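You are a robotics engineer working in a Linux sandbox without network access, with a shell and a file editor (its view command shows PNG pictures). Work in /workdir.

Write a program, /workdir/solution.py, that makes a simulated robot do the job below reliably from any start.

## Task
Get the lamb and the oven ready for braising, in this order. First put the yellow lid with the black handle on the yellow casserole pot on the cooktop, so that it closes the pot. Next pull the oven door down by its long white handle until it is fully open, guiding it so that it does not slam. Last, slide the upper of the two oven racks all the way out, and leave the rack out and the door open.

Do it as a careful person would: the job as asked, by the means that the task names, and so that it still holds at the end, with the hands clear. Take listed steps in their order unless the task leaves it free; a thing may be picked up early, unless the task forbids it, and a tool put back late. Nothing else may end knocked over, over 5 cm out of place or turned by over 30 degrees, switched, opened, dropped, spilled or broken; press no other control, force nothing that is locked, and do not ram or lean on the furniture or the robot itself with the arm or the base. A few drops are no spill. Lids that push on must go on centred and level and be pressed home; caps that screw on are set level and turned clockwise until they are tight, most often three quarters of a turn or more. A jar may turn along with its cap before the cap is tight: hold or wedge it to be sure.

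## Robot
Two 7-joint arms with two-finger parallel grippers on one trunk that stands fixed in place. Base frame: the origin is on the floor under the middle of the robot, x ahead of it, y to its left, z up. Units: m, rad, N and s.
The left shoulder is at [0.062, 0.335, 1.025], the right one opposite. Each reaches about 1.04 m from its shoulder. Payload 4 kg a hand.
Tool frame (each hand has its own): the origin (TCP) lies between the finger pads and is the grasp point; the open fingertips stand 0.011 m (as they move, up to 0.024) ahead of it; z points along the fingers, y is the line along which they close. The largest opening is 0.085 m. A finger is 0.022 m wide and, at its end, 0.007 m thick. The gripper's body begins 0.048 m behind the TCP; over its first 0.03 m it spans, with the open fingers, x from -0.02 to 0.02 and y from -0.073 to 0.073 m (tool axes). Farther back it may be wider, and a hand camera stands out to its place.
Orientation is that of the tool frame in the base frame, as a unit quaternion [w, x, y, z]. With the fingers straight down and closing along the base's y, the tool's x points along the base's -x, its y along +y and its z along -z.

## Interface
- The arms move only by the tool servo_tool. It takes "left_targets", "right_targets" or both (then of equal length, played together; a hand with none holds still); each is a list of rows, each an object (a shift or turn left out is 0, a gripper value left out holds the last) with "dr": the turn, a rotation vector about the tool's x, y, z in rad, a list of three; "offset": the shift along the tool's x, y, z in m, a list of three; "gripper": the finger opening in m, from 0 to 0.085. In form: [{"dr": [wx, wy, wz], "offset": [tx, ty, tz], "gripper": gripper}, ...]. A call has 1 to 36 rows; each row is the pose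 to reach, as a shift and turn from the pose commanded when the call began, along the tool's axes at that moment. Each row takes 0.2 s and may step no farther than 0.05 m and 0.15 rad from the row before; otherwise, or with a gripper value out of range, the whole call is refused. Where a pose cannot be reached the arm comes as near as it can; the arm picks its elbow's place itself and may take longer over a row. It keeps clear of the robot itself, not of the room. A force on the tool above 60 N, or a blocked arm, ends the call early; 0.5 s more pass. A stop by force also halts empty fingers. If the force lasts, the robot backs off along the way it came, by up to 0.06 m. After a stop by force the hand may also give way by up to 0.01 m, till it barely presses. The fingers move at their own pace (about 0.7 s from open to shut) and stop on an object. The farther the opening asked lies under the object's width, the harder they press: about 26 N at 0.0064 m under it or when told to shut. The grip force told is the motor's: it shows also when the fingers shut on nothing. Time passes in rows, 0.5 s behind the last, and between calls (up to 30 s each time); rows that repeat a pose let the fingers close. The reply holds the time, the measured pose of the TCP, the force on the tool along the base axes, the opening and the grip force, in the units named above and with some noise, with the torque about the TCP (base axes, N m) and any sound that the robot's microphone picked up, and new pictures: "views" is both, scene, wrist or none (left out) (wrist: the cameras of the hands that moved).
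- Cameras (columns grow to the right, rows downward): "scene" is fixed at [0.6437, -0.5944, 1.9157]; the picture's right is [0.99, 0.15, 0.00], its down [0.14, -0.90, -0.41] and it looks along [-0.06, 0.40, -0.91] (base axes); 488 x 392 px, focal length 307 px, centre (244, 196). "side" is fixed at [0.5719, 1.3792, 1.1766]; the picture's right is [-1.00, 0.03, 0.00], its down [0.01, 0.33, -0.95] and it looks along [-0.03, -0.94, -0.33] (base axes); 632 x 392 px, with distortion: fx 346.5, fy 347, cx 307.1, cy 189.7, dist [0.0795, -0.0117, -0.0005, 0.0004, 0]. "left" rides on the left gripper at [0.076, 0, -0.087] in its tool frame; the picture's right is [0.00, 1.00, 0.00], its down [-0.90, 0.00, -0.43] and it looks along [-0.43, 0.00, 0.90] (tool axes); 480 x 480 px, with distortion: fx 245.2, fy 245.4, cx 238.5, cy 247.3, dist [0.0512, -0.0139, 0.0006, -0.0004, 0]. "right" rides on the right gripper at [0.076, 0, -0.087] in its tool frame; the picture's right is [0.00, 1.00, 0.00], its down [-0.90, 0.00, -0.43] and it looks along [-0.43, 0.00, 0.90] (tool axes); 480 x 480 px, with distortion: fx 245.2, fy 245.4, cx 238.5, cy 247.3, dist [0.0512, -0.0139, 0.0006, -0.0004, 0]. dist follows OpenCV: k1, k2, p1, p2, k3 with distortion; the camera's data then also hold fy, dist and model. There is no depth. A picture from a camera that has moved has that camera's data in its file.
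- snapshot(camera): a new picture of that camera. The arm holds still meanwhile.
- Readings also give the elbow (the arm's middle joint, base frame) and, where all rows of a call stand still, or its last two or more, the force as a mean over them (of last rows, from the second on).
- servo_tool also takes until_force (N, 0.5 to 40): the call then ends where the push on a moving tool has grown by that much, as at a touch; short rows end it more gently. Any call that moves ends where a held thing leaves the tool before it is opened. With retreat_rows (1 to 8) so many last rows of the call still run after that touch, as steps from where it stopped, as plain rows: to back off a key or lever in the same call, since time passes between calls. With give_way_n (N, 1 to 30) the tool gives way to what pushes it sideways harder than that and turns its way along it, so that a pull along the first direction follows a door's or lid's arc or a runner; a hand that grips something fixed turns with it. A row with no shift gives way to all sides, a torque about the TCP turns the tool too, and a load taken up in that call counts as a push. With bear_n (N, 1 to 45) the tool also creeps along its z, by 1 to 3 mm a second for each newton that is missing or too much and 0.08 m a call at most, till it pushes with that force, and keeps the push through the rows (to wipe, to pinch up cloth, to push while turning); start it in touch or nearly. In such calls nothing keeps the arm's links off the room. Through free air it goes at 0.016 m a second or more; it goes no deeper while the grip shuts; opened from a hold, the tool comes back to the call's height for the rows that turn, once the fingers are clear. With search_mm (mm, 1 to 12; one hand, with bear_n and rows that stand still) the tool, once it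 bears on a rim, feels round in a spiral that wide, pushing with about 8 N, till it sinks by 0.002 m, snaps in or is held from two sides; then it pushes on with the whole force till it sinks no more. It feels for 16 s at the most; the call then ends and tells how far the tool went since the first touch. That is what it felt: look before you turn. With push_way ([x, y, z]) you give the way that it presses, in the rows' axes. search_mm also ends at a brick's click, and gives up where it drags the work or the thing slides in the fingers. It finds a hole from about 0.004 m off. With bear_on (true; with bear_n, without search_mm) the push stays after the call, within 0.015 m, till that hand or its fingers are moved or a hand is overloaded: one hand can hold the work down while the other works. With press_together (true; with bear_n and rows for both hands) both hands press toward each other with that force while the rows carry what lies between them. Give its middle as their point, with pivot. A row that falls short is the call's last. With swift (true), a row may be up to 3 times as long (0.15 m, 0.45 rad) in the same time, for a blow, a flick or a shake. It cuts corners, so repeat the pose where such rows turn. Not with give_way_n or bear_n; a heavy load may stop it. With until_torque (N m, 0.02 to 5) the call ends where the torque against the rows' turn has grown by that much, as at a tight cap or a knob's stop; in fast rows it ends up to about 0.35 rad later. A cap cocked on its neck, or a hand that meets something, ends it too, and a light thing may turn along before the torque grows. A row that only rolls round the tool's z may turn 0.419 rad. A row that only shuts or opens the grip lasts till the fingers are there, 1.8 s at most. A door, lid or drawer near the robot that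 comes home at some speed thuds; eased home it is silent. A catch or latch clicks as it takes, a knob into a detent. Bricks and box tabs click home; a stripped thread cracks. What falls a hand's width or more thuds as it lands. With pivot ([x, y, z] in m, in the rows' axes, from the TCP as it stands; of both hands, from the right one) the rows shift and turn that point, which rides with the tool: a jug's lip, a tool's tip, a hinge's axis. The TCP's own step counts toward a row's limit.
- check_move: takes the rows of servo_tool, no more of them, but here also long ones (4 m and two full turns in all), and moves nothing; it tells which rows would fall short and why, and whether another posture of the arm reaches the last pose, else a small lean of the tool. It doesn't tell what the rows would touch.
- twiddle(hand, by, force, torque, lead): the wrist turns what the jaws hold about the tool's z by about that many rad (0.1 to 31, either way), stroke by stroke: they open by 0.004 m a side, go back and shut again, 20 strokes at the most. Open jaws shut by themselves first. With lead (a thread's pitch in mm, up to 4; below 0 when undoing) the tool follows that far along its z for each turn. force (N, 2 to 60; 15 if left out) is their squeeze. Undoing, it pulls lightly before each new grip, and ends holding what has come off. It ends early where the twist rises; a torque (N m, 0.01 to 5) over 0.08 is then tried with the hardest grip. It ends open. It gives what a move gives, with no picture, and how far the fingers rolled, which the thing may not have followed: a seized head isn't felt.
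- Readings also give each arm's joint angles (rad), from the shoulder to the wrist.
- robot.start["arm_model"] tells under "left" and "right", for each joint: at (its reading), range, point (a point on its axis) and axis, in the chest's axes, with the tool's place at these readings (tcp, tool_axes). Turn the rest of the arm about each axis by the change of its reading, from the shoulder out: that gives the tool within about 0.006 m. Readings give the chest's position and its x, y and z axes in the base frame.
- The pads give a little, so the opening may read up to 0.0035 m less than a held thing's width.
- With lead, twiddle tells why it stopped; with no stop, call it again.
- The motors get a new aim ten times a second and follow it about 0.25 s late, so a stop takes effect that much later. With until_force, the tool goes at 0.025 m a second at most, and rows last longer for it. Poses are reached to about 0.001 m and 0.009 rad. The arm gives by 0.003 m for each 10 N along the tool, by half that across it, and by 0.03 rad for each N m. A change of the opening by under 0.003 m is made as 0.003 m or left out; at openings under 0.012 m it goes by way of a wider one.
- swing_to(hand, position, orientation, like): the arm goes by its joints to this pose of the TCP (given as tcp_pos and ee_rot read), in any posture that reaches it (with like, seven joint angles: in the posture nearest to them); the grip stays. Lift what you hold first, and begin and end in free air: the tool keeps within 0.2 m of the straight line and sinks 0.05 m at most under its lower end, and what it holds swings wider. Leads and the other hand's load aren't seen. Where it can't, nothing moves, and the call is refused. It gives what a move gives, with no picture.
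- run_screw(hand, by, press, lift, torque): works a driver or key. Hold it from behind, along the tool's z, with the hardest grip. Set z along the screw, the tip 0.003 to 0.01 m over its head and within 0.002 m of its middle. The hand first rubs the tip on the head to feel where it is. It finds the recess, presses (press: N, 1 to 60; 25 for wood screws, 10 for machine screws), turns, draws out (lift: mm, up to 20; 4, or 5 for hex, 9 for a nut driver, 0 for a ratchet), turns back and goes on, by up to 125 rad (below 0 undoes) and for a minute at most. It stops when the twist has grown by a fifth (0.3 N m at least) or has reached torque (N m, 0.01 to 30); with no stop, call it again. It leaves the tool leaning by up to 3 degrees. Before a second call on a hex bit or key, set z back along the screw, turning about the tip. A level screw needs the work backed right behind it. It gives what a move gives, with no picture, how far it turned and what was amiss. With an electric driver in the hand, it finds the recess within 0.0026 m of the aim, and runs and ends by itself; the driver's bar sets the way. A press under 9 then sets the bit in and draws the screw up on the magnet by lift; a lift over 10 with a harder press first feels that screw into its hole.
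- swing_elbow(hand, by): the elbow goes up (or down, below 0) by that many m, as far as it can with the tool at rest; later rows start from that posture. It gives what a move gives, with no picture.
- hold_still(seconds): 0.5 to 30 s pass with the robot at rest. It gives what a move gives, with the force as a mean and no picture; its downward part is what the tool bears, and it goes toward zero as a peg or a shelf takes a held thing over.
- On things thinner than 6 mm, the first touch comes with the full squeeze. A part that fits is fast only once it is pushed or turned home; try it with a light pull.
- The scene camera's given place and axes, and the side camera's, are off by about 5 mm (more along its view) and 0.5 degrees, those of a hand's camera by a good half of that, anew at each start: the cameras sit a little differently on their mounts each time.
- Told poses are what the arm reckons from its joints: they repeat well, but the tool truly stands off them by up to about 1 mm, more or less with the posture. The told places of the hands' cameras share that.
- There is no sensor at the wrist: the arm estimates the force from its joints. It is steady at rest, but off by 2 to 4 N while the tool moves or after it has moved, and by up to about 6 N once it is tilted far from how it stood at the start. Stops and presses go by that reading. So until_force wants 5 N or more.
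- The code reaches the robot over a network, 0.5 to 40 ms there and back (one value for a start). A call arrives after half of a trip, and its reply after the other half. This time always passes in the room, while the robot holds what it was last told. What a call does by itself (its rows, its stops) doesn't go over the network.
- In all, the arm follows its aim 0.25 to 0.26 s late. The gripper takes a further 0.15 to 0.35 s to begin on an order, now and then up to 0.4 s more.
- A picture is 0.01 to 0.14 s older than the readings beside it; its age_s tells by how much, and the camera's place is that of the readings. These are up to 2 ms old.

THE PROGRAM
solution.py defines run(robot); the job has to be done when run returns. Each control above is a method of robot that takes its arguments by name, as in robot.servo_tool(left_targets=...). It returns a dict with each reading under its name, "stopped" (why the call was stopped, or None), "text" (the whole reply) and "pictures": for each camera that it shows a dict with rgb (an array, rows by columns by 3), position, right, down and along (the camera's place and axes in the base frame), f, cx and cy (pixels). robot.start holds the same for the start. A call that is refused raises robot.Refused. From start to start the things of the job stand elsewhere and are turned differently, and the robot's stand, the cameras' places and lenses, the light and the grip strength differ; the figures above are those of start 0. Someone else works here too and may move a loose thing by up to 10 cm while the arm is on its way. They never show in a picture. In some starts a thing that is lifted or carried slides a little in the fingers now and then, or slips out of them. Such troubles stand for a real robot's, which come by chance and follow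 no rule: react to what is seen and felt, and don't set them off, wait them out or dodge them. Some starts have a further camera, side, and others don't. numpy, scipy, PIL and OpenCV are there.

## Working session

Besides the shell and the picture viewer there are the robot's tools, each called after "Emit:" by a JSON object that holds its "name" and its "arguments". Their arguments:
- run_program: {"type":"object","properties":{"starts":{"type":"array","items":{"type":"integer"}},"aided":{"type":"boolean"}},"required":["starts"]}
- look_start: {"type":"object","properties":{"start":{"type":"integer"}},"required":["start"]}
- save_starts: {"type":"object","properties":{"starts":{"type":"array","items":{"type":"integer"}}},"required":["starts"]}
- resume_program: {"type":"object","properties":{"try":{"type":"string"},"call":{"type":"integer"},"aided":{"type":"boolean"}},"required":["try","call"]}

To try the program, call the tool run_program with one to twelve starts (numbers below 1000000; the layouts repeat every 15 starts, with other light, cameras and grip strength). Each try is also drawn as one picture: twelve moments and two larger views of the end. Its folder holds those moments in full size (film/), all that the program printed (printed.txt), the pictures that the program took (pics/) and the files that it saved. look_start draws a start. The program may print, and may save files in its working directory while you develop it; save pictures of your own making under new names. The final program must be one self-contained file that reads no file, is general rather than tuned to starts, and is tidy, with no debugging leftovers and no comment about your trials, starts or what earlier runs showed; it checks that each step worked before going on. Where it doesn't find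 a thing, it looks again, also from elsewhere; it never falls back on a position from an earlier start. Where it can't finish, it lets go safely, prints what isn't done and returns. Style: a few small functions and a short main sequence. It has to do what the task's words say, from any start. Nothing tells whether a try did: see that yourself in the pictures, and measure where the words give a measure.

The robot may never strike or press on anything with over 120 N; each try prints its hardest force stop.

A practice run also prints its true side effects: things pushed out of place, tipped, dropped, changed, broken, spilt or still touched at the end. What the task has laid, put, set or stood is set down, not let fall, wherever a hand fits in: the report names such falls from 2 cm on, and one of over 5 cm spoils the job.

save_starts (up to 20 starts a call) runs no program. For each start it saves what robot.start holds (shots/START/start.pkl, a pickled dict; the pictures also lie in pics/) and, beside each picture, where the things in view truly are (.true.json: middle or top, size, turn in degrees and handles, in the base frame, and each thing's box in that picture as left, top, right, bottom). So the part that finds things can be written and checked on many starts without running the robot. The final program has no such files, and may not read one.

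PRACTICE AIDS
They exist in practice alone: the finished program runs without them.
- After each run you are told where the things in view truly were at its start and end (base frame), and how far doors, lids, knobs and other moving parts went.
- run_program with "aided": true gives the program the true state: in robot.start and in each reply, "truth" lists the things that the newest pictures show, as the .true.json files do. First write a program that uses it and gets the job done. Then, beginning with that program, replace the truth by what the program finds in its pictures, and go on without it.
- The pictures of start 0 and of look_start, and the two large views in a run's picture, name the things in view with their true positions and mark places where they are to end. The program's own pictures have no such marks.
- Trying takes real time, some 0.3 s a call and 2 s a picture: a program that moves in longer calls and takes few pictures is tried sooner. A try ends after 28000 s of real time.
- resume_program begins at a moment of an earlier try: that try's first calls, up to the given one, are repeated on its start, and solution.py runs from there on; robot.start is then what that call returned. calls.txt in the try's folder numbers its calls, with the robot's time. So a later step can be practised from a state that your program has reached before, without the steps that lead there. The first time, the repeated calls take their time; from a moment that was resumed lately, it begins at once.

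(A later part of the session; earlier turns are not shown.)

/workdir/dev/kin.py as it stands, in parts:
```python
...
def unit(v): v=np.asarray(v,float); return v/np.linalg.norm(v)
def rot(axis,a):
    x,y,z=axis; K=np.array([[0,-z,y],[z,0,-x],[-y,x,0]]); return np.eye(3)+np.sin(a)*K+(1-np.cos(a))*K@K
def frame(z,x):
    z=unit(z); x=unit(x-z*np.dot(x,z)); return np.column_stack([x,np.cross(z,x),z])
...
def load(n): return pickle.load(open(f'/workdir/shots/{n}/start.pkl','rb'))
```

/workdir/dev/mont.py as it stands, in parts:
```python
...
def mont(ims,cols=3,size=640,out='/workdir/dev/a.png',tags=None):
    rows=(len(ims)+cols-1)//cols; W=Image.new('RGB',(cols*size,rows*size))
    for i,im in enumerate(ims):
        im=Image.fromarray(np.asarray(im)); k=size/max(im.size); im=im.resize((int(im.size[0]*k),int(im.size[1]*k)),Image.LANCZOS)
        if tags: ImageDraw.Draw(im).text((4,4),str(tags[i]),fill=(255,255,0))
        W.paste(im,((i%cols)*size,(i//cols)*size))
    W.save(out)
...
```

```bash
cd /workdir; cat dev/kin.py dev/srs.py dev/cam.py dev/mont.py dev/summ.py; cat shots/0/pics/000_scene.true.json
```

```text
import numpy as np, pickle
from scipy.spatial.transform import Rotation as Rot
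def unit(v): v=np.asarray(v,float); return v/np.linalg.norm(v)
def rot(axis,a):
    x,y,z=axis; K=np.array([[0,-z,y],[z,0,-x],[-y,x,0]]); return np.eye(3)+np.sin(a)*K+(1-np.cos(a))*K@K
def frame(z,x):
    z=unit(z); x=unit(x-z*np.dot(x,z)); return np.column_stack([x,np.cross(z,x),z])
class Arm:
    def __init__(s,start,hand):
        m=start['arm_model'][hand]; C=np.array(start['chest axes']).T; c=np.array(start['chest position'])
        s.q0=np.array(m['at']); s.ax=np.array([unit(C@a) for a in np.array(m['axis'])]); s.pt=np.array(m['point'])@C.T+c
        s.lo,s.hi=np.array(m['range']).T; s.p0=C@m['tcp']+c
        s.R0=Rot.from_matrix(C@np.array(m['tool_axes']).T).as_matrix()
    def fk(s,q):
        R=np.eye(3);t=np.zeros(3);A=[];P=[]
        for a,p,d in zip(s.ax,s.pt,q-s.q0):
            A.append(R@a);P.append(R@p+t); r=rot(a,d); t=t+R@(p-r@p); R=R@r
        return R@s.p0+t,R@s.R0,np.array(A),np.array(P)
    def ik(s,p,R,q,margin=0.03,it=80):
        q=np.array(q,float)
        for i in range(it):
            pp,RR,A,P=s.fk(q)
            e=np.r_[p-pp,0.3*Rot.from_matrix(R@RR.T).as_rotvec()]
            if np.linalg.norm(e)<2e-4: break
            J=np.vstack([np.cross(A,pp-P).T,0.3*A.T])
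            for k in range(3):
                dq=J.T@np.linalg.solve(J@J.T+1e-4*np.eye(6)*(1+100*np.linalg.norm(e)),e)
                bad=((q<=s.lo+margin+1e-9)&(dq<0))|((q>=s.hi-margin-1e-9)&(dq>0))
                if not bad.any(): break
                J[:,bad]=0
            dq*=min(1,0.4/np.abs(dq).max()) if np.abs(dq).max()>0 else 1
            q=np.clip(q+dq,s.lo+margin,s.hi-margin)
        return q,np.linalg.norm(e)
    def solve(s,p,R,n=20,seed=0,margin=0.03):
        rng=np.random.default_rng(seed);out=[]
        for i in range(n):
            q,e=s.ik(p,R,rng.uniform(s.lo,s.hi)*0.8 if i else s.q0,margin)
            if e<1e-3: out.append(q)
        return out
def load(n): return pickle.load(open(f'/workdir/shots/{n}/start.pkl','rb'))
import sys; sys.path.insert(0,'/workdir/dev')
from kin import *
UP=np.array([0,0,1.])
def postures(A,p,R,n=36):
    """ideal SRS solutions: list of (q, elbow)"""
    S=np.array([0.06,np.sign(A.p0[1]-0.0 if False else A.pt[0][1])*0.33,1.025]); W=p-0.309*R[:,2]; a,b=0.4208,0.3143
    d=np.linalg.norm(W-S)
    if d>a+b-1e-4 or d<abs(a-b): return []
    e=(W-S)/d; x=(a*a-b*b+d*d)/(2*d); h=np.sqrt(a*a-x*x); u=unit(UP-e*e[2]); v=np.cross(e,u)
    out=[]
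    for sw in np.linspace(-np.pi,np.pi,n,endpoint=False):
        E=S+e*x+h*(u*np.cos(sw)+v*np.sin(sw)); ua=(E-S)/a; fa=(W-E)/b
        q2=np.arccos(ua[2]); q4=np.arccos(ua@fa); q6=np.arccos(fa@R[:,2])
        if q2<2.17 and q4<2.5 and q6<2.0: out.append((sw,E,q2,q4,q6))
    return out
if __name__=='__main__':
    s=load(0); A=Arm(s,'right')
    for ph in (60,):
      f=np.radians(ph)
      for lp in [(0.3,-0.44),(0.39,-0.37),(0.45,-0.29),(0.45,-0.48),(0.52,-0.26),(0.56,-0.34),(0.35,-0.55),(0.6,-0.45)]:
        line=''
        for az in range(-180,180,10):
            t=np.radians(az); z=np.array([np.cos(t)*np.sin(f),np.sin(t)*np.sin(f),-np.cos(f)])
            ps=[x for x in postures(A,np.r_[lp,0.985],frame(z,UP)) if x[1][2]>1.05]
            line+=('#' if len(ps)>2 else '+' if ps else '.')+('|' if az%90==80 else '')
        print(ph,line,lp)
import numpy as np, cv2
def project(pic,P):
    d=np.asarray(P,float)-pic['position']; z=np.maximum(d@pic['along'],1e-3)
    x=d@pic['right']/z; y=d@pic['down']/z
    k1,k2,p1,p2,k3=pic.get('dist',np.zeros(5)); r2=np.minimum(x*x+y*y,2.5); k=1+r2*(k1+r2*(k2+r2*k3))
    return np.stack([pic['cx']+pic['f']*(x*k+2*p1*x*y+p2*(r2+2*x*x)),pic['cy']+pic.get('fy',pic['f'])*(y*k+p1*(r2+2*y*y)+2*p2*x*y)],-1)
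def ray(pic,uv):
    K=np.array([[pic['f'],0,pic['cx']],[0,pic.get('fy',pic['f']),pic['cy']],[0,0,1.]])
    xy=cv2.undistortPoints(np.asarray(uv,float).reshape(-1,1,2),K,np.asarray(pic.get('dist',np.zeros(5)))).reshape(-1,2)
    d=xy[:,:1]*pic['right']+xy[:,1:]*pic['down']+pic['along']; return d/np.linalg.norm(d,axis=1,keepdims=True)
def ortho(pic,o,ex,ey,xr,yr,res,grid=None,gamma=1):
    X,Y=np.meshgrid(np.arange(xr[0],xr[1],res),np.arange(yr[1],yr[0],-res))
    uv=project(pic,o+X[...,None]*ex+Y[...,None]*ey).astype(np.float32)
    im=cv2.remap(np.ascontiguousarray(pic['rgb']),uv[...,0],uv[...,1],cv2.INTER_CUBIC)
    if gamma!=1: im=(255*(im/255.)**gamma).astype(np.uint8)
    if grid:
        ov=im.copy()
        for x in np.arange(np.ceil(xr[0]/grid),xr[1]/grid):
            u=int(round((x*grid-xr[0])/res)); cv2.line(ov,(u,0),(u,im.shape[0]),(255,0,0) if x==0 else (0,255,255),1); cv2.putText(im,str(int(round(x*grid*1000))),(u+1,10),0,0.3,(255,255,0))
        for y in np.arange(np.ceil(yr[0]/grid),yr[1]/grid):
            v=int(round((yr[1]-y*grid)/res)); cv2.line(ov,(0,v),(im.shape[1],v),(255,0,0) if y==0 else (0,255,255),1); cv2.putText(im,str(int(round(y*grid*1000))),(0,v-1),0,0.3,(255,255,0))
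        im=cv2.addWeighted(im,0.7,ov,0.3,0)
    return im
import sys,pickle
from PIL import Image, ImageDraw
import numpy as np
def mont(ims,cols=3,size=640,out='/workdir/dev/a.png',tags=None):
    rows=(len(ims)+cols-1)//cols; W=Image.new('RGB',(cols*size,rows*size))
    for i,im in enumerate(ims):
        im=Image.fromarray(np.asarray(im)); k=size/max(im.size); im=im.resize((int(im.size[0]*k),int(im.size[1]*k)),Image.LANCZOS)
        if tags: ImageDraw.Draw(im).text((4,4),str(tags[i]),fill=(255,255,0))
        W.paste(im,((i%cols)*size,(i//cols)*size))
    W.save(out)
if __name__=='__main__':
    S=pickle.load(open(sys.argv[1]+'/shots.pkl','rb'))
    cols=int(sys.argv[2]) if len(sys.argv)>2 else 4
    if len(sys.argv)>3: S=[S[int(i)] for i in sys.argv[3].split(',')]
    mont([s['pic']['rgb'] for s in S],cols,1920//cols,tags=[s['tag'] for s in S])
import pickle,json,numpy as np,sys,glob,os
from PIL import Image
def things(n):
    d={}
    for f in glob.glob(f'shots/{n}/pics/*.true.json'):
        for t in json.load(open(f))['things']: d.setdefault(t['name'],t)
    return d
if __name__=='__main__':
  for n in sorted(int(x) for x in os.listdir('shots')):
    s=pickle.load(open(f'shots/{n}/start.pkl','rb'))
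    print('==',n,list(s['pictures']),s['chest position'],s['left_tcp_pos'],s['right_tcp_pos'], s['pictures']['scene']['position'], s['pictures']['scene']['along'],s['pictures']['scene']['f'],s['pictures']['scene']['rgb'].shape)
    for k,t in things(n).items():
        t=dict(t);t.pop('box',0);t.pop('name');print('   ',k,t)
{"time_s": 0.0, "things": [{"name": "casserole lid", "centre": [0.435, -0.354, 0.952], "size": [0.284, 0.208, 0.074], "yaw": 27.0, "tilt": 0, "foot_top_z": [0.915, 0.988], "handles": [[0.435, -0.354, 0.983]], "box": [147, 211, 236, 282]}, {"name": "casserole pot", "centre": [0.922, -0.38, 0.97], "size": [0.313, 0.202, 0.11], "yaw": -150.0, "tilt": 0, "foot_top_z": [0.915, 1.025], "handles": [[1.05, -0.306, 1.012], [0.795, -0.453, 1.012]], "box": [295, 231, 401, 314]}, {"name": "oven door", "centre": [0.834, 0.057, 0.516], "handles": [[0.784, 0.106, 0.745]], "moves": "turns", "axis": [-0.71, -0.71, 0.0], "pivot": [0.824, 0.067, 0.239], "now": -0.0, "shut_open": [0.0, 88.0]}, {"name": "front right burner knob", "centre": [0.597, -0.144, 0.848], "handles": [[0.595, -0.143, 0.848]], "moves": "turns", "axis": [0.71, -0.71, 0.0], "pivot": [0.606, -0.153, 0.848], "now": 0.0, "shut_open": [0.0, 190.0]}]}
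```

View /workdir/start0/pics/000_scene.png

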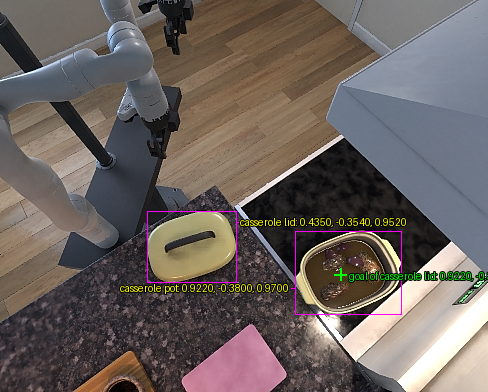

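```bash
cd /workdir; python3 - <<'E'
import pickle,sys
sys.path.insert(0,'dev')
from mont import mont
ims=[];tags=[]
for r in ('002_start0','006_start0'):
    for i,s in enumerate(pickle.load(open(f'runs/{r}/shots.pkl','rb'))):
        ims.append(s['pic']['rgb']); tags.append(f'{r[:3]} {i} {s["tag"]}'); print(tags[-1],s['cam'],s['p'],s['R'][:,2],s['R'][:,0],s['q'])
mont(ims,5,384,tags=tags)
E
cat dev/e3.py dev/e4.py; cat runs/006_start0/calls.txt | tail -30
```

```text
002 0 door1 left [0.5763 0.3134 0.9946] [ 0.66506777 -0.66683602 -0.3361764 ] [ 0.23790654 -0.23751949  0.94179879] [-1.295  0.99  -1.204  2.094 -1.203  0.293  2.471]
002 1 door3 left [0.7128 0.1333 0.9888] [ 0.47905608  0.12734096 -0.86849845] [0.5553243  0.72228387 0.41221467] [ 0.065  0.787 -0.775  1.211 -2.107 -1.124  1.321]
002 2 door4 left [0.8425 0.2874 0.9813] [ 0.7793802   0.15436844 -0.6072371 ] [0.59544401 0.1190972  0.79452016] [-0.136  0.813 -0.559  1.381 -1.564 -0.599  1.627]
002 3 door5 left [0.5767 0.3129 0.9943] [ 0.66905637 -0.6663927  -0.32906587] [ 0.23544557 -0.22991126  0.94430196] [-1.258  0.92  -1.107  2.098  1.803 -0.394 -0.56 ]
002 4 lid2 right [ 0.323  -0.2423  1.0542] [ 0.67874166 -0.67715919 -0.28419219] [ 0.20188178 -0.20002458  0.95876687] [ 2.227  0.597  1.176  2.299  0.761  1.14  -2.318]
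002 5 pot1 right [ 0.7507 -0.3801  1.2075] [ 0.8209572   0.00261965 -0.57098372] [ 0.57098972 -0.00362628  0.8209492 ] [ 2.201 -0.688  1.62   1.422  1.244  0.834 -0.7  ]
002 6 pot2 right [ 0.7523 -0.457   1.1184] [ 0.85070048  0.39074535 -0.35160598] [0.32010678 0.14546542 0.93614714] [ 1.925 -1.265  1.36   1.557  1.22   0.567  0.042]
002 7 pot3 right [ 0.7101 -0.3098  1.0217] [ 0.94633715 -0.311924    0.08455422] [-0.08007373  0.02716896  0.99641861] [ 2.96  -0.974  2.515  2.121 -0.414 -1.756  0.522]
006 0 a side [0.4596 0.3033 0.5206] [ 0.5828601  -0.58553599 -0.5634019 ] [ 0.70815597  0.70605505 -0.00117995] [-0.304  1.733  0.284  1.948 -2.136  1.492  1.906]
006 1 b side [0.4581 0.3044 0.5201] [ 0.58486808 -0.58721399 -0.55956148] [ 0.70655113  0.70765003 -0.00411535] [-0.311  1.738  0.286  1.944 -2.129  1.499  1.908]
006 2 c side [0.4254 0.3391 0.5555] [ 0.58411361 -0.58352134 -0.56419335] [0.70729389 0.70691872 0.00113053] [-0.389  1.689  0.386  2.049 -2.016  1.571  1.963]
006 3 d side [0.4254 0.3391 0.5555] [ 0.58411361 -0.58352134 -0.56419335] [0.70729389 0.70691872 0.00113053] [-0.389  1.689  0.386  2.049 -2.016  1.571  1.963]
006 4 w left [0.4254 0.3391 0.5555] [ 0.58411361 -0.58352134 -0.56419335] [0.70729389 0.70691872 0.00113053] [-0.389  1.689  0.386  2.049 -2.016  1.571  1.963]
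006 5 w2 left [0.4252 0.3378 0.7057] [ 0.58125814 -0.58529089 -0.56530837] [ 0.70851092  0.7056966  -0.00214052] [-0.372  1.319  0.51   2.361 -1.829  1.571  1.93 ]
006 6 e side [0.4252 0.3378 0.7057] [ 0.58125814 -0.58529089 -0.56530837] [ 0.70851092  0.7056966  -0.00214052] [-0.372  1.319  0.51   2.361 -1.829  1.571  1.93 ]
006 7 in1 left [0.5545 0.3366 0.8464] [ 0.69109983 -0.68959543 -0.21642357] [ 0.15518928 -0.15087413  0.97629569] [ 1.63  -1.735  1.892  2.14   0.731  0.11   1.171]
006 8 in2 left [0.6335 0.2574 0.7068] [ 0.70684679 -0.70320114 -0.07665357] [ 0.05400536 -0.05440053  0.99705767] [ 2.061 -1.845  2.328  1.754  1.761 -0.59   0.251]
006 9 f side [0.6335 0.2574 0.7068] [ 0.70684679 -0.70320114 -0.07665357] [ 0.05400536 -0.05440053  0.99705767] [ 2.061 -1.845  2.328  1.754  1.761 -0.59   0.251]
def run(robot):
    L=Hand(robot,'left')
    piv=np.array([0.824,0.067,0.239]); a=unit([1,1,0]); n=np.cross(UP,a)
    def ang(tag):
        r=L.snap('side',tag); print('   door',thing(r,'oven door')['now'],list(r), thing(r,'upper oven rack'))
    ang('a')
    L.grip(0.04); L.log('open'); ang('b')
    L.move(L.cp-L.cR[:,2]*0.06,step=0.02); L.log('back'); ang('c')
    robot.hold_still(seconds=5); ang('d')
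    L.snap(tag='w')
    L.move(L.cp+UP*0.15); L.log('up'); L.snap(tag='w2'); ang('e')
    L.grip(0.085)
    def view(H,eye,tgt,xh,tag):
        p,R=lookpose(np.array(eye),np.array(tgt),np.array(xh))
        try: H.swing(p,R); H.log(tag); r=H.snap(tag=tag); print(thing(r,'upper oven rack'))
        except robot.Refused as e: print(tag,'refused',e)
    L.move(L.cp+UP*0.15)
    view(L,piv+n*0.45+UP*0.7,piv+UP*0.35,UP,'in1')
    view(L,piv+n*0.35+UP*0.55,piv+UP*0.35,UP,'in2')
    view(L,piv+n*0.35+UP*0.55+a*0.2,piv+UP*0.35,UP,'in3')
    ang('f')
def run(robot):
    L=Hand(robot,'left');Rr=Hand(robot,'right')
    # right camera looks along +y at the left hand
    c=np.array([0.45,0.2,1.25])
    L.move(c,frame(-UP,[-1,0,0]))
    p,R=lookpose(c+[0,-0.33,0.06],c+[0,0,0.06],UP); R=frame([0,1,0],UP); p=c+[0,-0.3,0.05]-R@CAMP
    Rr.move([0.45,-0.15,1.2],frame(-UP,[0,1,0])); Rr.move(p,R); Rr.log('look')
    def shot(tag):
        Rr.snap(tag=tag); SHOTS[-1].update(lp=L.p,lR=L.R); pickle.dump(SHOTS,open('shots.pkl','wb'))
    shot('x_open'); L.grip(0); shot('x_shut')
    L.move(c,frame(-UP,[0,-1,0])); shot('y_shut'); L.grip(0.024); shot('y_24'); L.grip(0.085); shot('y_open')
    L.move(c,frame(-UP,[1,0,0])); L.move(c,frame(-UP,[0,1,0])); shot('-y_open'); L.grip(0.024); shot('-y_24'); L.grip(0); shot('-y_0')
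11 18.1 s servo_tool
12 18.1 s snapshot
13 19.5 s servo_tool
14 19.5 s snapshot
15 20.9 s servo_tool
16 20.9 s snapshot
17 22.9 s servo_tool
18 22.9 s snapshot
19 24.9 s servo_tool
20 24.9 s snapshot
21 27.0 s servo_tool
22 27.1 s snapshot
23 27.1 s snapshot
24 28.3 s servo_tool
25 28.3 s snapshot
26 29.4 s servo_tool
27 29.5 s snapshot
28 35.0 s hold_still
29 35.1 s snapshot
30 35.1 s snapshot
31 36.6 s servo_tool
32 36.6 s snapshot
33 36.7 s snapshot
34 38.0 s servo_tool
35 39.4 s servo_tool
36 46.7 s swing_to
37 46.7 s snapshot
38 50.4 s swing_to
39 50.4 s snapshot
40 50.5 s snapshot
```

View /workdir/dev/a.png

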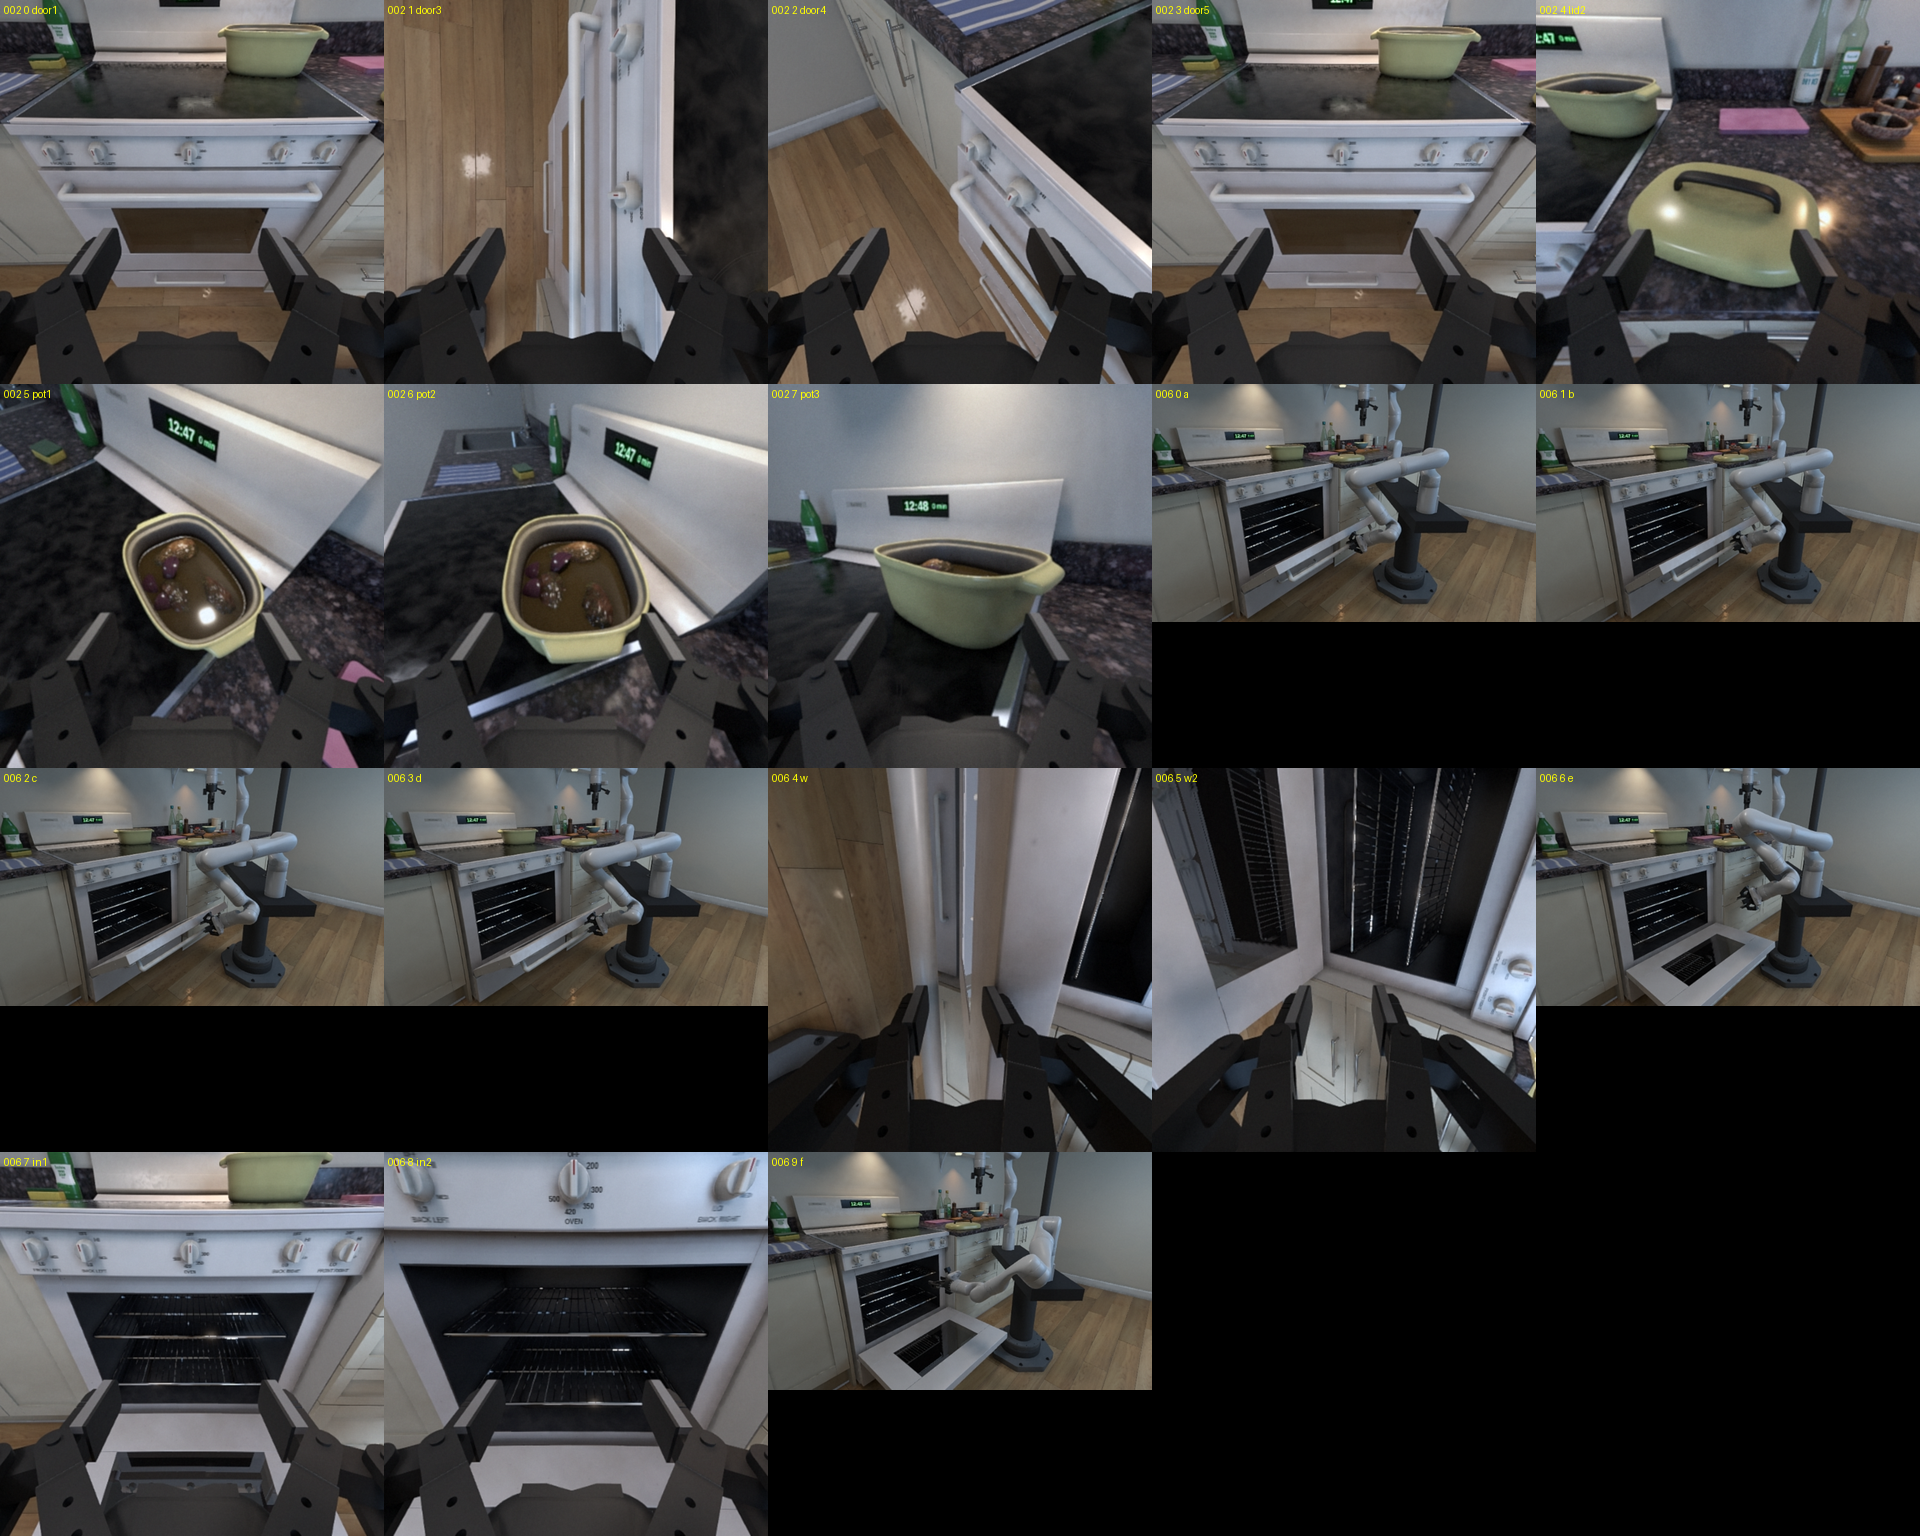

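```bash
cd /workdir; cat > dev/grip.py <<'E'
import sys; sys.path.insert(0,'/workdir/dev')
from kin import *
UP=np.array([0,0,1.])
def seg(p,q,r,hx,n=8):
    P=[]
    for k in np.linspace(0,1,n):
        c=np.array(p)*(1-k)+np.array(q)*k
        for t in np.linspace(0,2*np.pi,8,endpoint=False):
            for x in (-hx,0,hx): P.append((x,c[0]+r*np.cos(t),c[1]+r*np.sin(t)))
    return np.array(P)
def box(x,y,z,n=5): return np.array([(i,j,k) for i in np.linspace(*x,n) for j in np.linspace(*y,n) for k in np.linspace(*z,2*n)])
def tip(g): return -0.033+np.sqrt(0.05715**2-(g/2-0.005)**2)
def model(g):
    al=np.arcsin((g/2-0.005)/0.05715); j=np.array([0.0127+0.05715*np.sin(al),-0.0766+0.05715*np.cos(al)])
    o=np.array([0.0306,-0.083]); e=o+0.0317*np.array([np.sin(al+np.radians(56)),np.cos(al+np.radians(56))]); f=j+o-[0.0127,-0.0766]
    t=tip(g); pad=box((-.011,.011),(g/2,g/2+0.007),(t-0.0375,t))
    links=np.vstack([seg((0.0127,-0.0766),j,0.005,0.0195),seg(o,e,0.006,0.008),seg(e,f,0.006,0.0135),seg(f,j,0.005,0.008),seg(f,(g/2+0.004,t-0.015),0.004,0.008)])
    m=np.array([1,-1,1])
    body=np.vstack([box((-.03,.03),(-.0375,.0375),(-.13,-.07)),box((-.056,-.031),(-.03,.03),(-.123,-.085))])
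    cam=np.vstack([box((.062,.097),(-.045,.045),(-.118,-.085)),box((.03,.062),(-.02,.02),(-.13,-.11))])
    return {'pad+':pad,'pad-':pad*m,'lk+':links,'lk-':links*m,'body':body,'cam':cam}
piv=np.array([0.824,0.067,0.239]); a=unit([1,1,0]); n=np.cross(UP,a)
def uw(th): t=np.radians(th); return UP*np.cos(t)+n*np.sin(t), n*np.cos(t)-UP*np.sin(t)
def pose(th,ph,be,ro,g,m,s,sg=1):
    """sg: x=sg*a at ro=0; lower finger on +v; rolls so that x -> cam*v"""
    u,w=uw(th); B=piv+0.506*u+0.056*w; t,v=uw(ph); t=-t
    R=rot(v,np.radians(be)*np.sign(np.cross(v,t)@a))@rot(t,np.radians(ro))@frame(t,sg*a)
    side=np.sign(frame(t,sg*a)[:,1]@v)
    C=np.array([(x,side*y,tip(g)) for x in (-.011,.011) for y in (g/2,g/2+0.007)])@R.T
    k=np.argmin(C@v+1e-3*(C@t)); c=C[k]
    return B+(0.0115-c@v)*v+(m-c@t)*t+s*a,R
def clear(th,p,R,g):
    u,w=uw(th); out={}
    for k,P in model(g).items():
        Q=P@R.T+p-piv; U,W=Q@u,Q@w
        bar=np.hypot(U-0.506,W-0.056).min()-0.0115
        du,dw=U-0.553,np.abs(W+0.02)-0.025
        d=np.where((du>0)&(dw>0),np.hypot(du,dw),np.maximum(du,dw)).min()
        out[k]=(round(bar*1000),round(d*1000))
    return out
if __name__=='__main__':
    for th,ph,be,ro,g,m in [(57,57,0,0,.023,.024),(60,72,0,0,.023,.018),(60,72,30,0,.023,.018),(58,75,30,0,.045,.015),(58,75,30,20,.05,.015),(58,75,30,30,.06,.015),(58,75,30,45,.075,.015),(58,75,30,55,.085,.015),(58,75,30,65,.085,.015),(58,75,30,75,.085,.015),(58,75,30,90,.085,.015),(58,75,0,90,.085,.015),(70,55,0,90,0,.015),(80,42,0,90,0,.012),(83,40,0,90,0,.012),(85,40,0,90,0,.012)]:
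        for sg,k in ((1,-1),(-1,1),(1,1),(-1,-1)):
            p,R=pose(th,ph,be,k*ro,g,m,0,sg); print(th,ph,be,k*ro,g,sg,'x.v %.1f'%(R[:,0]@uw(ph)[1]),clear(th,p,R,g))
E
python3 dev/grip.py
```

```text
57 57 0 0 0.023 1 x.v 0.0 {'pad+': (0, 32), 'pad-': (0, 62), 'lk+': (3, -1), 'lk-': (3, 62), 'body': (58, 26), 'cam': (73, 38)}
57 57 0 0 0.023 -1 x.v -0.0 {'pad+': (0, 62), 'pad-': (0, 32), 'lk+': (3, 62), 'lk-': (3, -1), 'body': (58, 26), 'cam': (73, 38)}
57 57 0 0 0.023 1 x.v 0.0 {'pad+': (0, 32), 'pad-': (0, 62), 'lk+': (3, -1), 'lk-': (3, 62), 'body': (58, 26), 'cam': (73, 38)}
57 57 0 0 0.023 -1 x.v -0.0 {'pad+': (0, 62), 'pad-': (0, 32), 'lk+': (3, 62), 'lk-': (3, -1), 'body': (58, 26), 'cam': (73, 38)}
60 72 0 0 0.023 1 x.v 0.0 {'pad+': (0, 29), 'pad-': (0, 59), 'lk+': (0, 13), 'lk-': (0, 62), 'body': (64, 46), 'cam': (79, 57)}
60 72 0 0 0.023 -1 x.v -0.0 {'pad+': (0, 59), 'pad-': (0, 29), 'lk+': (0, 62), 'lk-': (0, 13), 'body': (64, 46), 'cam': (79, 57)}
60 72 0 0 0.023 1 x.v 0.0 {'pad+': (0, 29), 'pad-': (0, 59), 'lk+': (0, 13), 'lk-': (0, 62), 'body': (64, 46), 'cam': (79, 57)}
60 72 0 0 0.023 -1 x.v -0.0 {'pad+': (0, 59), 'pad-': (0, 29), 'lk+': (0, 62), 'lk-': (0, 13), 'body': (64, 46), 'cam': (79, 57)}
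60 72 30 0 0.023 1 x.v -0.0 {'pad+': (0, 27), 'pad-': (0, 56), 'lk+': (2, 3), 'lk-': (2, 59), 'body': (31, 23), 'cam': (90, 68)}
60 72 30 0 0.023 -1 x.v 0.0 {'pad+': (0, 56), 'pad-': (0, 27), 'lk+': (2, 59), 'lk-': (2, 3), 'body': (31, 23), 'cam': (11, 12)}
60 72 30 0 0.023 1 x.v -0.0 {'pad+': (0, 27), 'pad-': (0, 56), 'lk+': (2, 3), 'lk-': (2, 59), 'body': (31, 23), 'cam': (90, 68)}
60 72 30 0 0.023 -1 x.v 0.0 {'pad+': (0, 56), 'pad-': (0, 27), 'lk+': (2, 59), 'lk-': (2, 3), 'body': (31, 23), 'cam': (11, 12)}
58 75 30 0 0.045 1 x.v 0.0 {'pad+': (22, 5), 'pad-': (0, 54), 'lk+': (22, -7), 'lk-': (1, 59), 'body': (32, 20), 'cam': (92, 73)}
58 75 30 0 0.045 -1 x.v -0.0 {'pad+': (0, 54), 'pad-': (22, 5), 'lk+': (1, 59), 'lk-': (22, -7), 'body': (33, 20), 'cam': (14, 4)}
58 75 30 0 0.045 1 x.v 0.0 {'pad+': (22, 5), 'pad-': (0, 54), 'lk+': (22, -7), 'lk-': (1, 59), 'body': (32, 20), 'cam': (92, 73)}
58 75 30 0 0.045 -1 x.v -0.0 {'pad+': (0, 54), 'pad-': (22, 5), 'lk+': (1, 59), 'lk-': (22, -7), 'body': (33, 20), 'cam': (14, 4)}
58 75 30 -20 0.05 1 x.v 0.3 {'pad+': (17, 9), 'pad-': (0, 58), 'lk+': (21, 5), 'lk-': (1, 63), 'body': (43, 35), 'cam': (104, 98)}
58 75 30 20 0.05 -1 x.v 0.3 {'pad+': (0, 58), 'pad-': (16, 4), 'lk+': (1, 62), 'lk-': (14, -8), 'body': (28, 26), 'cam': (6, 32)}
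58 75 30 20 0.05 1 x.v -0.3 {'pad+': (16, 4), 'pad-': (0, 58), 'lk+': (14, -8), 'lk-': (1, 62), 'body': (27, 26), 'cam': (89, 59)}
58 75 30 -20 0.05 -1 x.v -0.3 {'pad+': (0, 58), 'pad-': (17, 9), 'lk+': (1, 63), 'lk-': (21, 5), 'body': (43, 36), 'cam': (21, 14)}
58 75 30 -30 0.06 1 x.v 0.5 {'pad+': (19, 7), 'pad-': (0, 58), 'lk+': (26, 8), 'lk-': (2, 62), 'body': (41, 38), 'cam': (104, 105)}
58 75 30 30 0.06 -1 x.v 0.5 {'pad+': (0, 58), 'pad-': (19, -3), 'lk+': (2, 61), 'lk-': (11, -13), 'body': (22, 21), 'cam': (-2, 42)}
58 75 30 30 0.06 1 x.v -0.5 {'pad+': (19, -3), 'pad-': (0, 58), 'lk+': (11, -13), 'lk-': (2, 61), 'body': (20, 21), 'cam': (85, 51)}
58 75 30 -30 0.06 -1 x.v -0.5 {'pad+': (0, 58), 'pad-': (19, 7), 'lk+': (2, 62), 'lk-': (26, 8), 'body': (41, 41), 'cam': (27, 16)}
58 75 30 -45 0.075 1 x.v 0.7 {'pad+': (21, 11), 'pad-': (0, 58), 'lk+': (30, 15), 'lk-': (2, 59), 'body': (40, 41), 'cam': (103, 115)}
58 75 30 45 0.075 -1 x.v 0.7 {'pad+': (0, 58), 'pad-': (19, -6), 'lk+': (2, 53), 'lk-': (2, -14), 'body': (9, 11), 'cam': (5, 60)}
58 75 30 45 0.075 1 x.v -0.7 {'pad+': (19, -6), 'pad-': (0, 58), 'lk+': (2, -14), 'lk-': (2, 53), 'body': (9, 11), 'cam': (78, 34)}
58 75 30 -45 0.075 -1 x.v -0.7 {'pad+': (0, 58), 'pad-': (21, 11), 'lk+': (2, 59), 'lk-': (30, 15), 'body': (40, 46), 'cam': (42, 16)}
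58 75 30 -55 0.085 1 x.v 0.8 {'pad+': (21, 18), 'pad-': (0, 58), 'lk+': (31, 24), 'lk-': (3, 59), 'body': (40, 42), 'cam': (102, 120)}
58 75 30 55 0.085 -1 x.v 0.8 {'pad+': (0, 58), 'pad-': (19, -4), 'lk+': (3, 50), 'lk-': (-7, -9), 'body': (-2, 11), 'cam': (12, 74)}
58 75 30 55 0.085 1 x.v -0.8 {'pad+': (19, -4), 'pad-': (0, 58), 'lk+': (-7, -9), 'lk-': (3, 50), 'body': (-2, 11), 'cam': (68, 21)}
58 75 30 -55 0.085 -1 x.v -0.8 {'pad+': (0, 58), 'pad-': (21, 18), 'lk+': (3, 59), 'lk-': (31, 24), 'body': (40, 50), 'cam': (48, 13)}
58 75 30 -65 0.085 1 x.v 0.9 {'pad+': (17, 33), 'pad-': (0, 58), 'lk+': (28, 39), 'lk-': (3, 61), 'body': (42, 44), 'cam': (102, 127)}
58 75 30 65 0.085 -1 x.v 0.9 {'pad+': (0, 58), 'pad-': (15, 8), 'lk+': (3, 54), 'lk-': (-6, 6), 'body': (1, 14), 'cam': (31, 87)}
58 75 30 65 0.085 1 x.v -0.9 {'pad+': (15, 8), 'pad-': (0, 58), 'lk+': (-6, 6), 'lk-': (3, 54), 'body': (1, 20), 'cam': (61, 11)}
58 75 30 -65 0.085 -1 x.v -0.9 {'pad+': (0, 58), 'pad-': (17, 33), 'lk+': (3, 61), 'lk-': (28, 39), 'body': (42, 55), 'cam': (53, 18)}
58 75 30 -75 0.085 1 x.v 1.0 {'pad+': (16, 48), 'pad-': (0, 58), 'lk+': (27, 53), 'lk-': (3, 60), 'body': (43, 46), 'cam': (101, 131)}
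58 75 30 75 0.085 -1 x.v 1.0 {'pad+': (0, 58), 'pad-': (13, 22), 'lk+': (3, 58), 'lk-': (-9, 22), 'body': (3, 14), 'cam': (50, 100)}
58 75 30 75 0.085 1 x.v -1.0 {'pad+': (13, 22), 'pad-': (0, 58), 'lk+': (-9, 22), 'lk-': (3, 58), 'body': (3, 30), 'cam': (54, 3)}
58 75 30 -75 0.085 -1 x.v -1.0 {'pad+': (0, 58), 'pad-': (16, 48), 'lk+': (3, 60), 'lk-': (27, 53), 'body': (43, 60), 'cam': (59, 26)}
58 75 30 -90 0.085 1 x.v 1.0 {'pad+': (18, 70), 'pad-': (0, 57), 'lk+': (30, 74), 'lk-': (2, 58), 'body': (46, 52), 'cam': (96, 135)}
58 75 30 90 0.085 -1 x.v 1.0 {'pad+': (0, 57), 'pad-': (19, 43), 'lk+': (3, 59), 'lk-': (-8, 45), 'body': (2, 27), 'cam': (64, 117)}
58 75 30 90 0.085 1 x.v -1.0 {'pad+': (19, 43), 'pad-': (0, 57), 'lk+': (-8, 45), 'lk-': (3, 59), 'body': (2, 47), 'cam': (33, -6)}
58 75 30 -90 0.085 -1 x.v -1.0 {'pad+': (0, 57), 'pad-': (18, 70), 'lk+': (2, 58), 'lk-': (30, 74), 'body': (46, 61), 'cam': (66, 36)}
58 75 0 -90 0.085 1 x.v 1.0 {'pad+': (0, 58), 'pad-': (0, 58), 'lk+': (3, 61), 'lk-': (3, 61), 'body': (54, 58), 'cam': (105, 137)}
58 75 0 90 0.085 -1 x.v 1.0 {'pad+': (0, 58), 'pad-': (0, 58), 'lk+': (3, 61), 'lk-': (3, 61), 'body': (54, 58), 'cam': (105, 137)}
58 75 0 90 0.085 1 x.v -1.0 {'pad+': (0, 58), 'pad-': (0, 58), 'lk+': (3, 61), 'lk-': (3, 61), 'body': (54, 65), 'cam': (78, 50)}
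58 75 0 -90 0.085 -1 x.v -1.0 {'pad+': (0, 58), 'pad-': (0, 58), 'lk+': (3, 61), 'lk-': (3, 61), 'body': (54, 65), 'cam': (78, 50)}
70 55 0 -90 0 1 x.v 1.0 {'pad+': (0, 56), 'pad-': (0, 56), 'lk+': (3, 40), 'lk-': (3, 40), 'body': (68, 35), 'cam': (115, 108)}
70 55 0 90 0 -1 x.v 1.0 {'pad+': (0, 56), 'pad-': (0, 56), 'lk+': (3, 40), 'lk-': (3, 40), 'body': (68, 35), 'cam': (115, 108)}
70 55 0 90 0 1 x.v -1.0 {'pad+': (0, 56), 'pad-': (0, 56), 'lk+': (3, 40), 'lk-': (3, 40), 'body': (68, 36), 'cam': (90, 24)}
70 55 0 -90 0 -1 x.v -1.0 {'pad+': (0, 56), 'pad-': (0, 56), 'lk+': (3, 40), 'lk-': (3, 40), 'body': (68, 36), 'cam': (90, 24)}
80 42 0 -90 0 1 x.v 1.0 {'pad+': (0, 44), 'pad-': (0, 44), 'lk+': (3, 14), 'lk-': (3, 14), 'body': (71, 9), 'cam': (117, 83)}
80 42 0 90 0 -1 x.v 1.0 {'pad+': (0, 44), 'pad-': (0, 44), 'lk+': (3, 14), 'lk-': (3, 14), 'body': (71, 9), 'cam': (117, 83)}
80 42 0 90 0 1 x.v -1.0 {'pad+': (0, 44), 'pad-': (0, 44), 'lk+': (3, 14), 'lk-': (3, 14), 'body': (71, 13), 'cam': (93, 0)}
80 42 0 -90 0 -1 x.v -1.0 {'pad+': (0, 44), 'pad-': (0, 44), 'lk+': (3, 14), 'lk-': (3, 14), 'body': (71, 13), 'cam': (93, 0)}
83 40 0 -90 0 1 x.v 1.0 {'pad+': (0, 42), 'pad-': (0, 42), 'lk+': (3, 8), 'lk-': (3, 8), 'body': (71, 1), 'cam': (117, 78)}
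83 40 0 90 0 -1 x.v 1.0 {'pad+': (0, 42), 'pad-': (0, 42), 'lk+': (3, 8), 'lk-': (3, 8), 'body': (71, 1), 'cam': (117, 78)}
83 40 0 90 0 1 x.v -1.0 {'pad+': (0, 42), 'pad-': (0, 42), 'lk+': (3, 8), 'lk-': (3, 8), 'body': (71, 8), 'cam': (93, -3)}
83 40 0 -90 0 -1 x.v -1.0 {'pad+': (0, 42), 'pad-': (0, 42), 'lk+': (3, 8), 'lk-': (3, 8), 'body': (71, 8), 'cam': (93, -3)}
85 40 0 -90 0 1 x.v 1.0 {'pad+': (0, 41), 'pad-': (0, 41), 'lk+': (3, 6), 'lk-': (3, 6), 'body': (71, -2), 'cam': (117, 76)}
85 40 0 90 0 -1 x.v 1.0 {'pad+': (0, 41), 'pad-': (0, 41), 'lk+': (3, 6), 'lk-': (3, 6), 'body': (71, -2), 'cam': (117, 76)}
85 40 0 90 0 1 x.v -1.0 {'pad+': (0, 41), 'pad-': (0, 41), 'lk+': (3, 6), 'lk-': (3, 6), 'body': (71, 6), 'cam': (93, -5)}
85 40 0 -90 0 -1 x.v -1.0 {'pad+': (0, 41), 'pad-': (0, 41), 'lk+': (3, 6), 'lk-': (3, 6), 'body': (71, 6), 'cam': (93, -5)}
```

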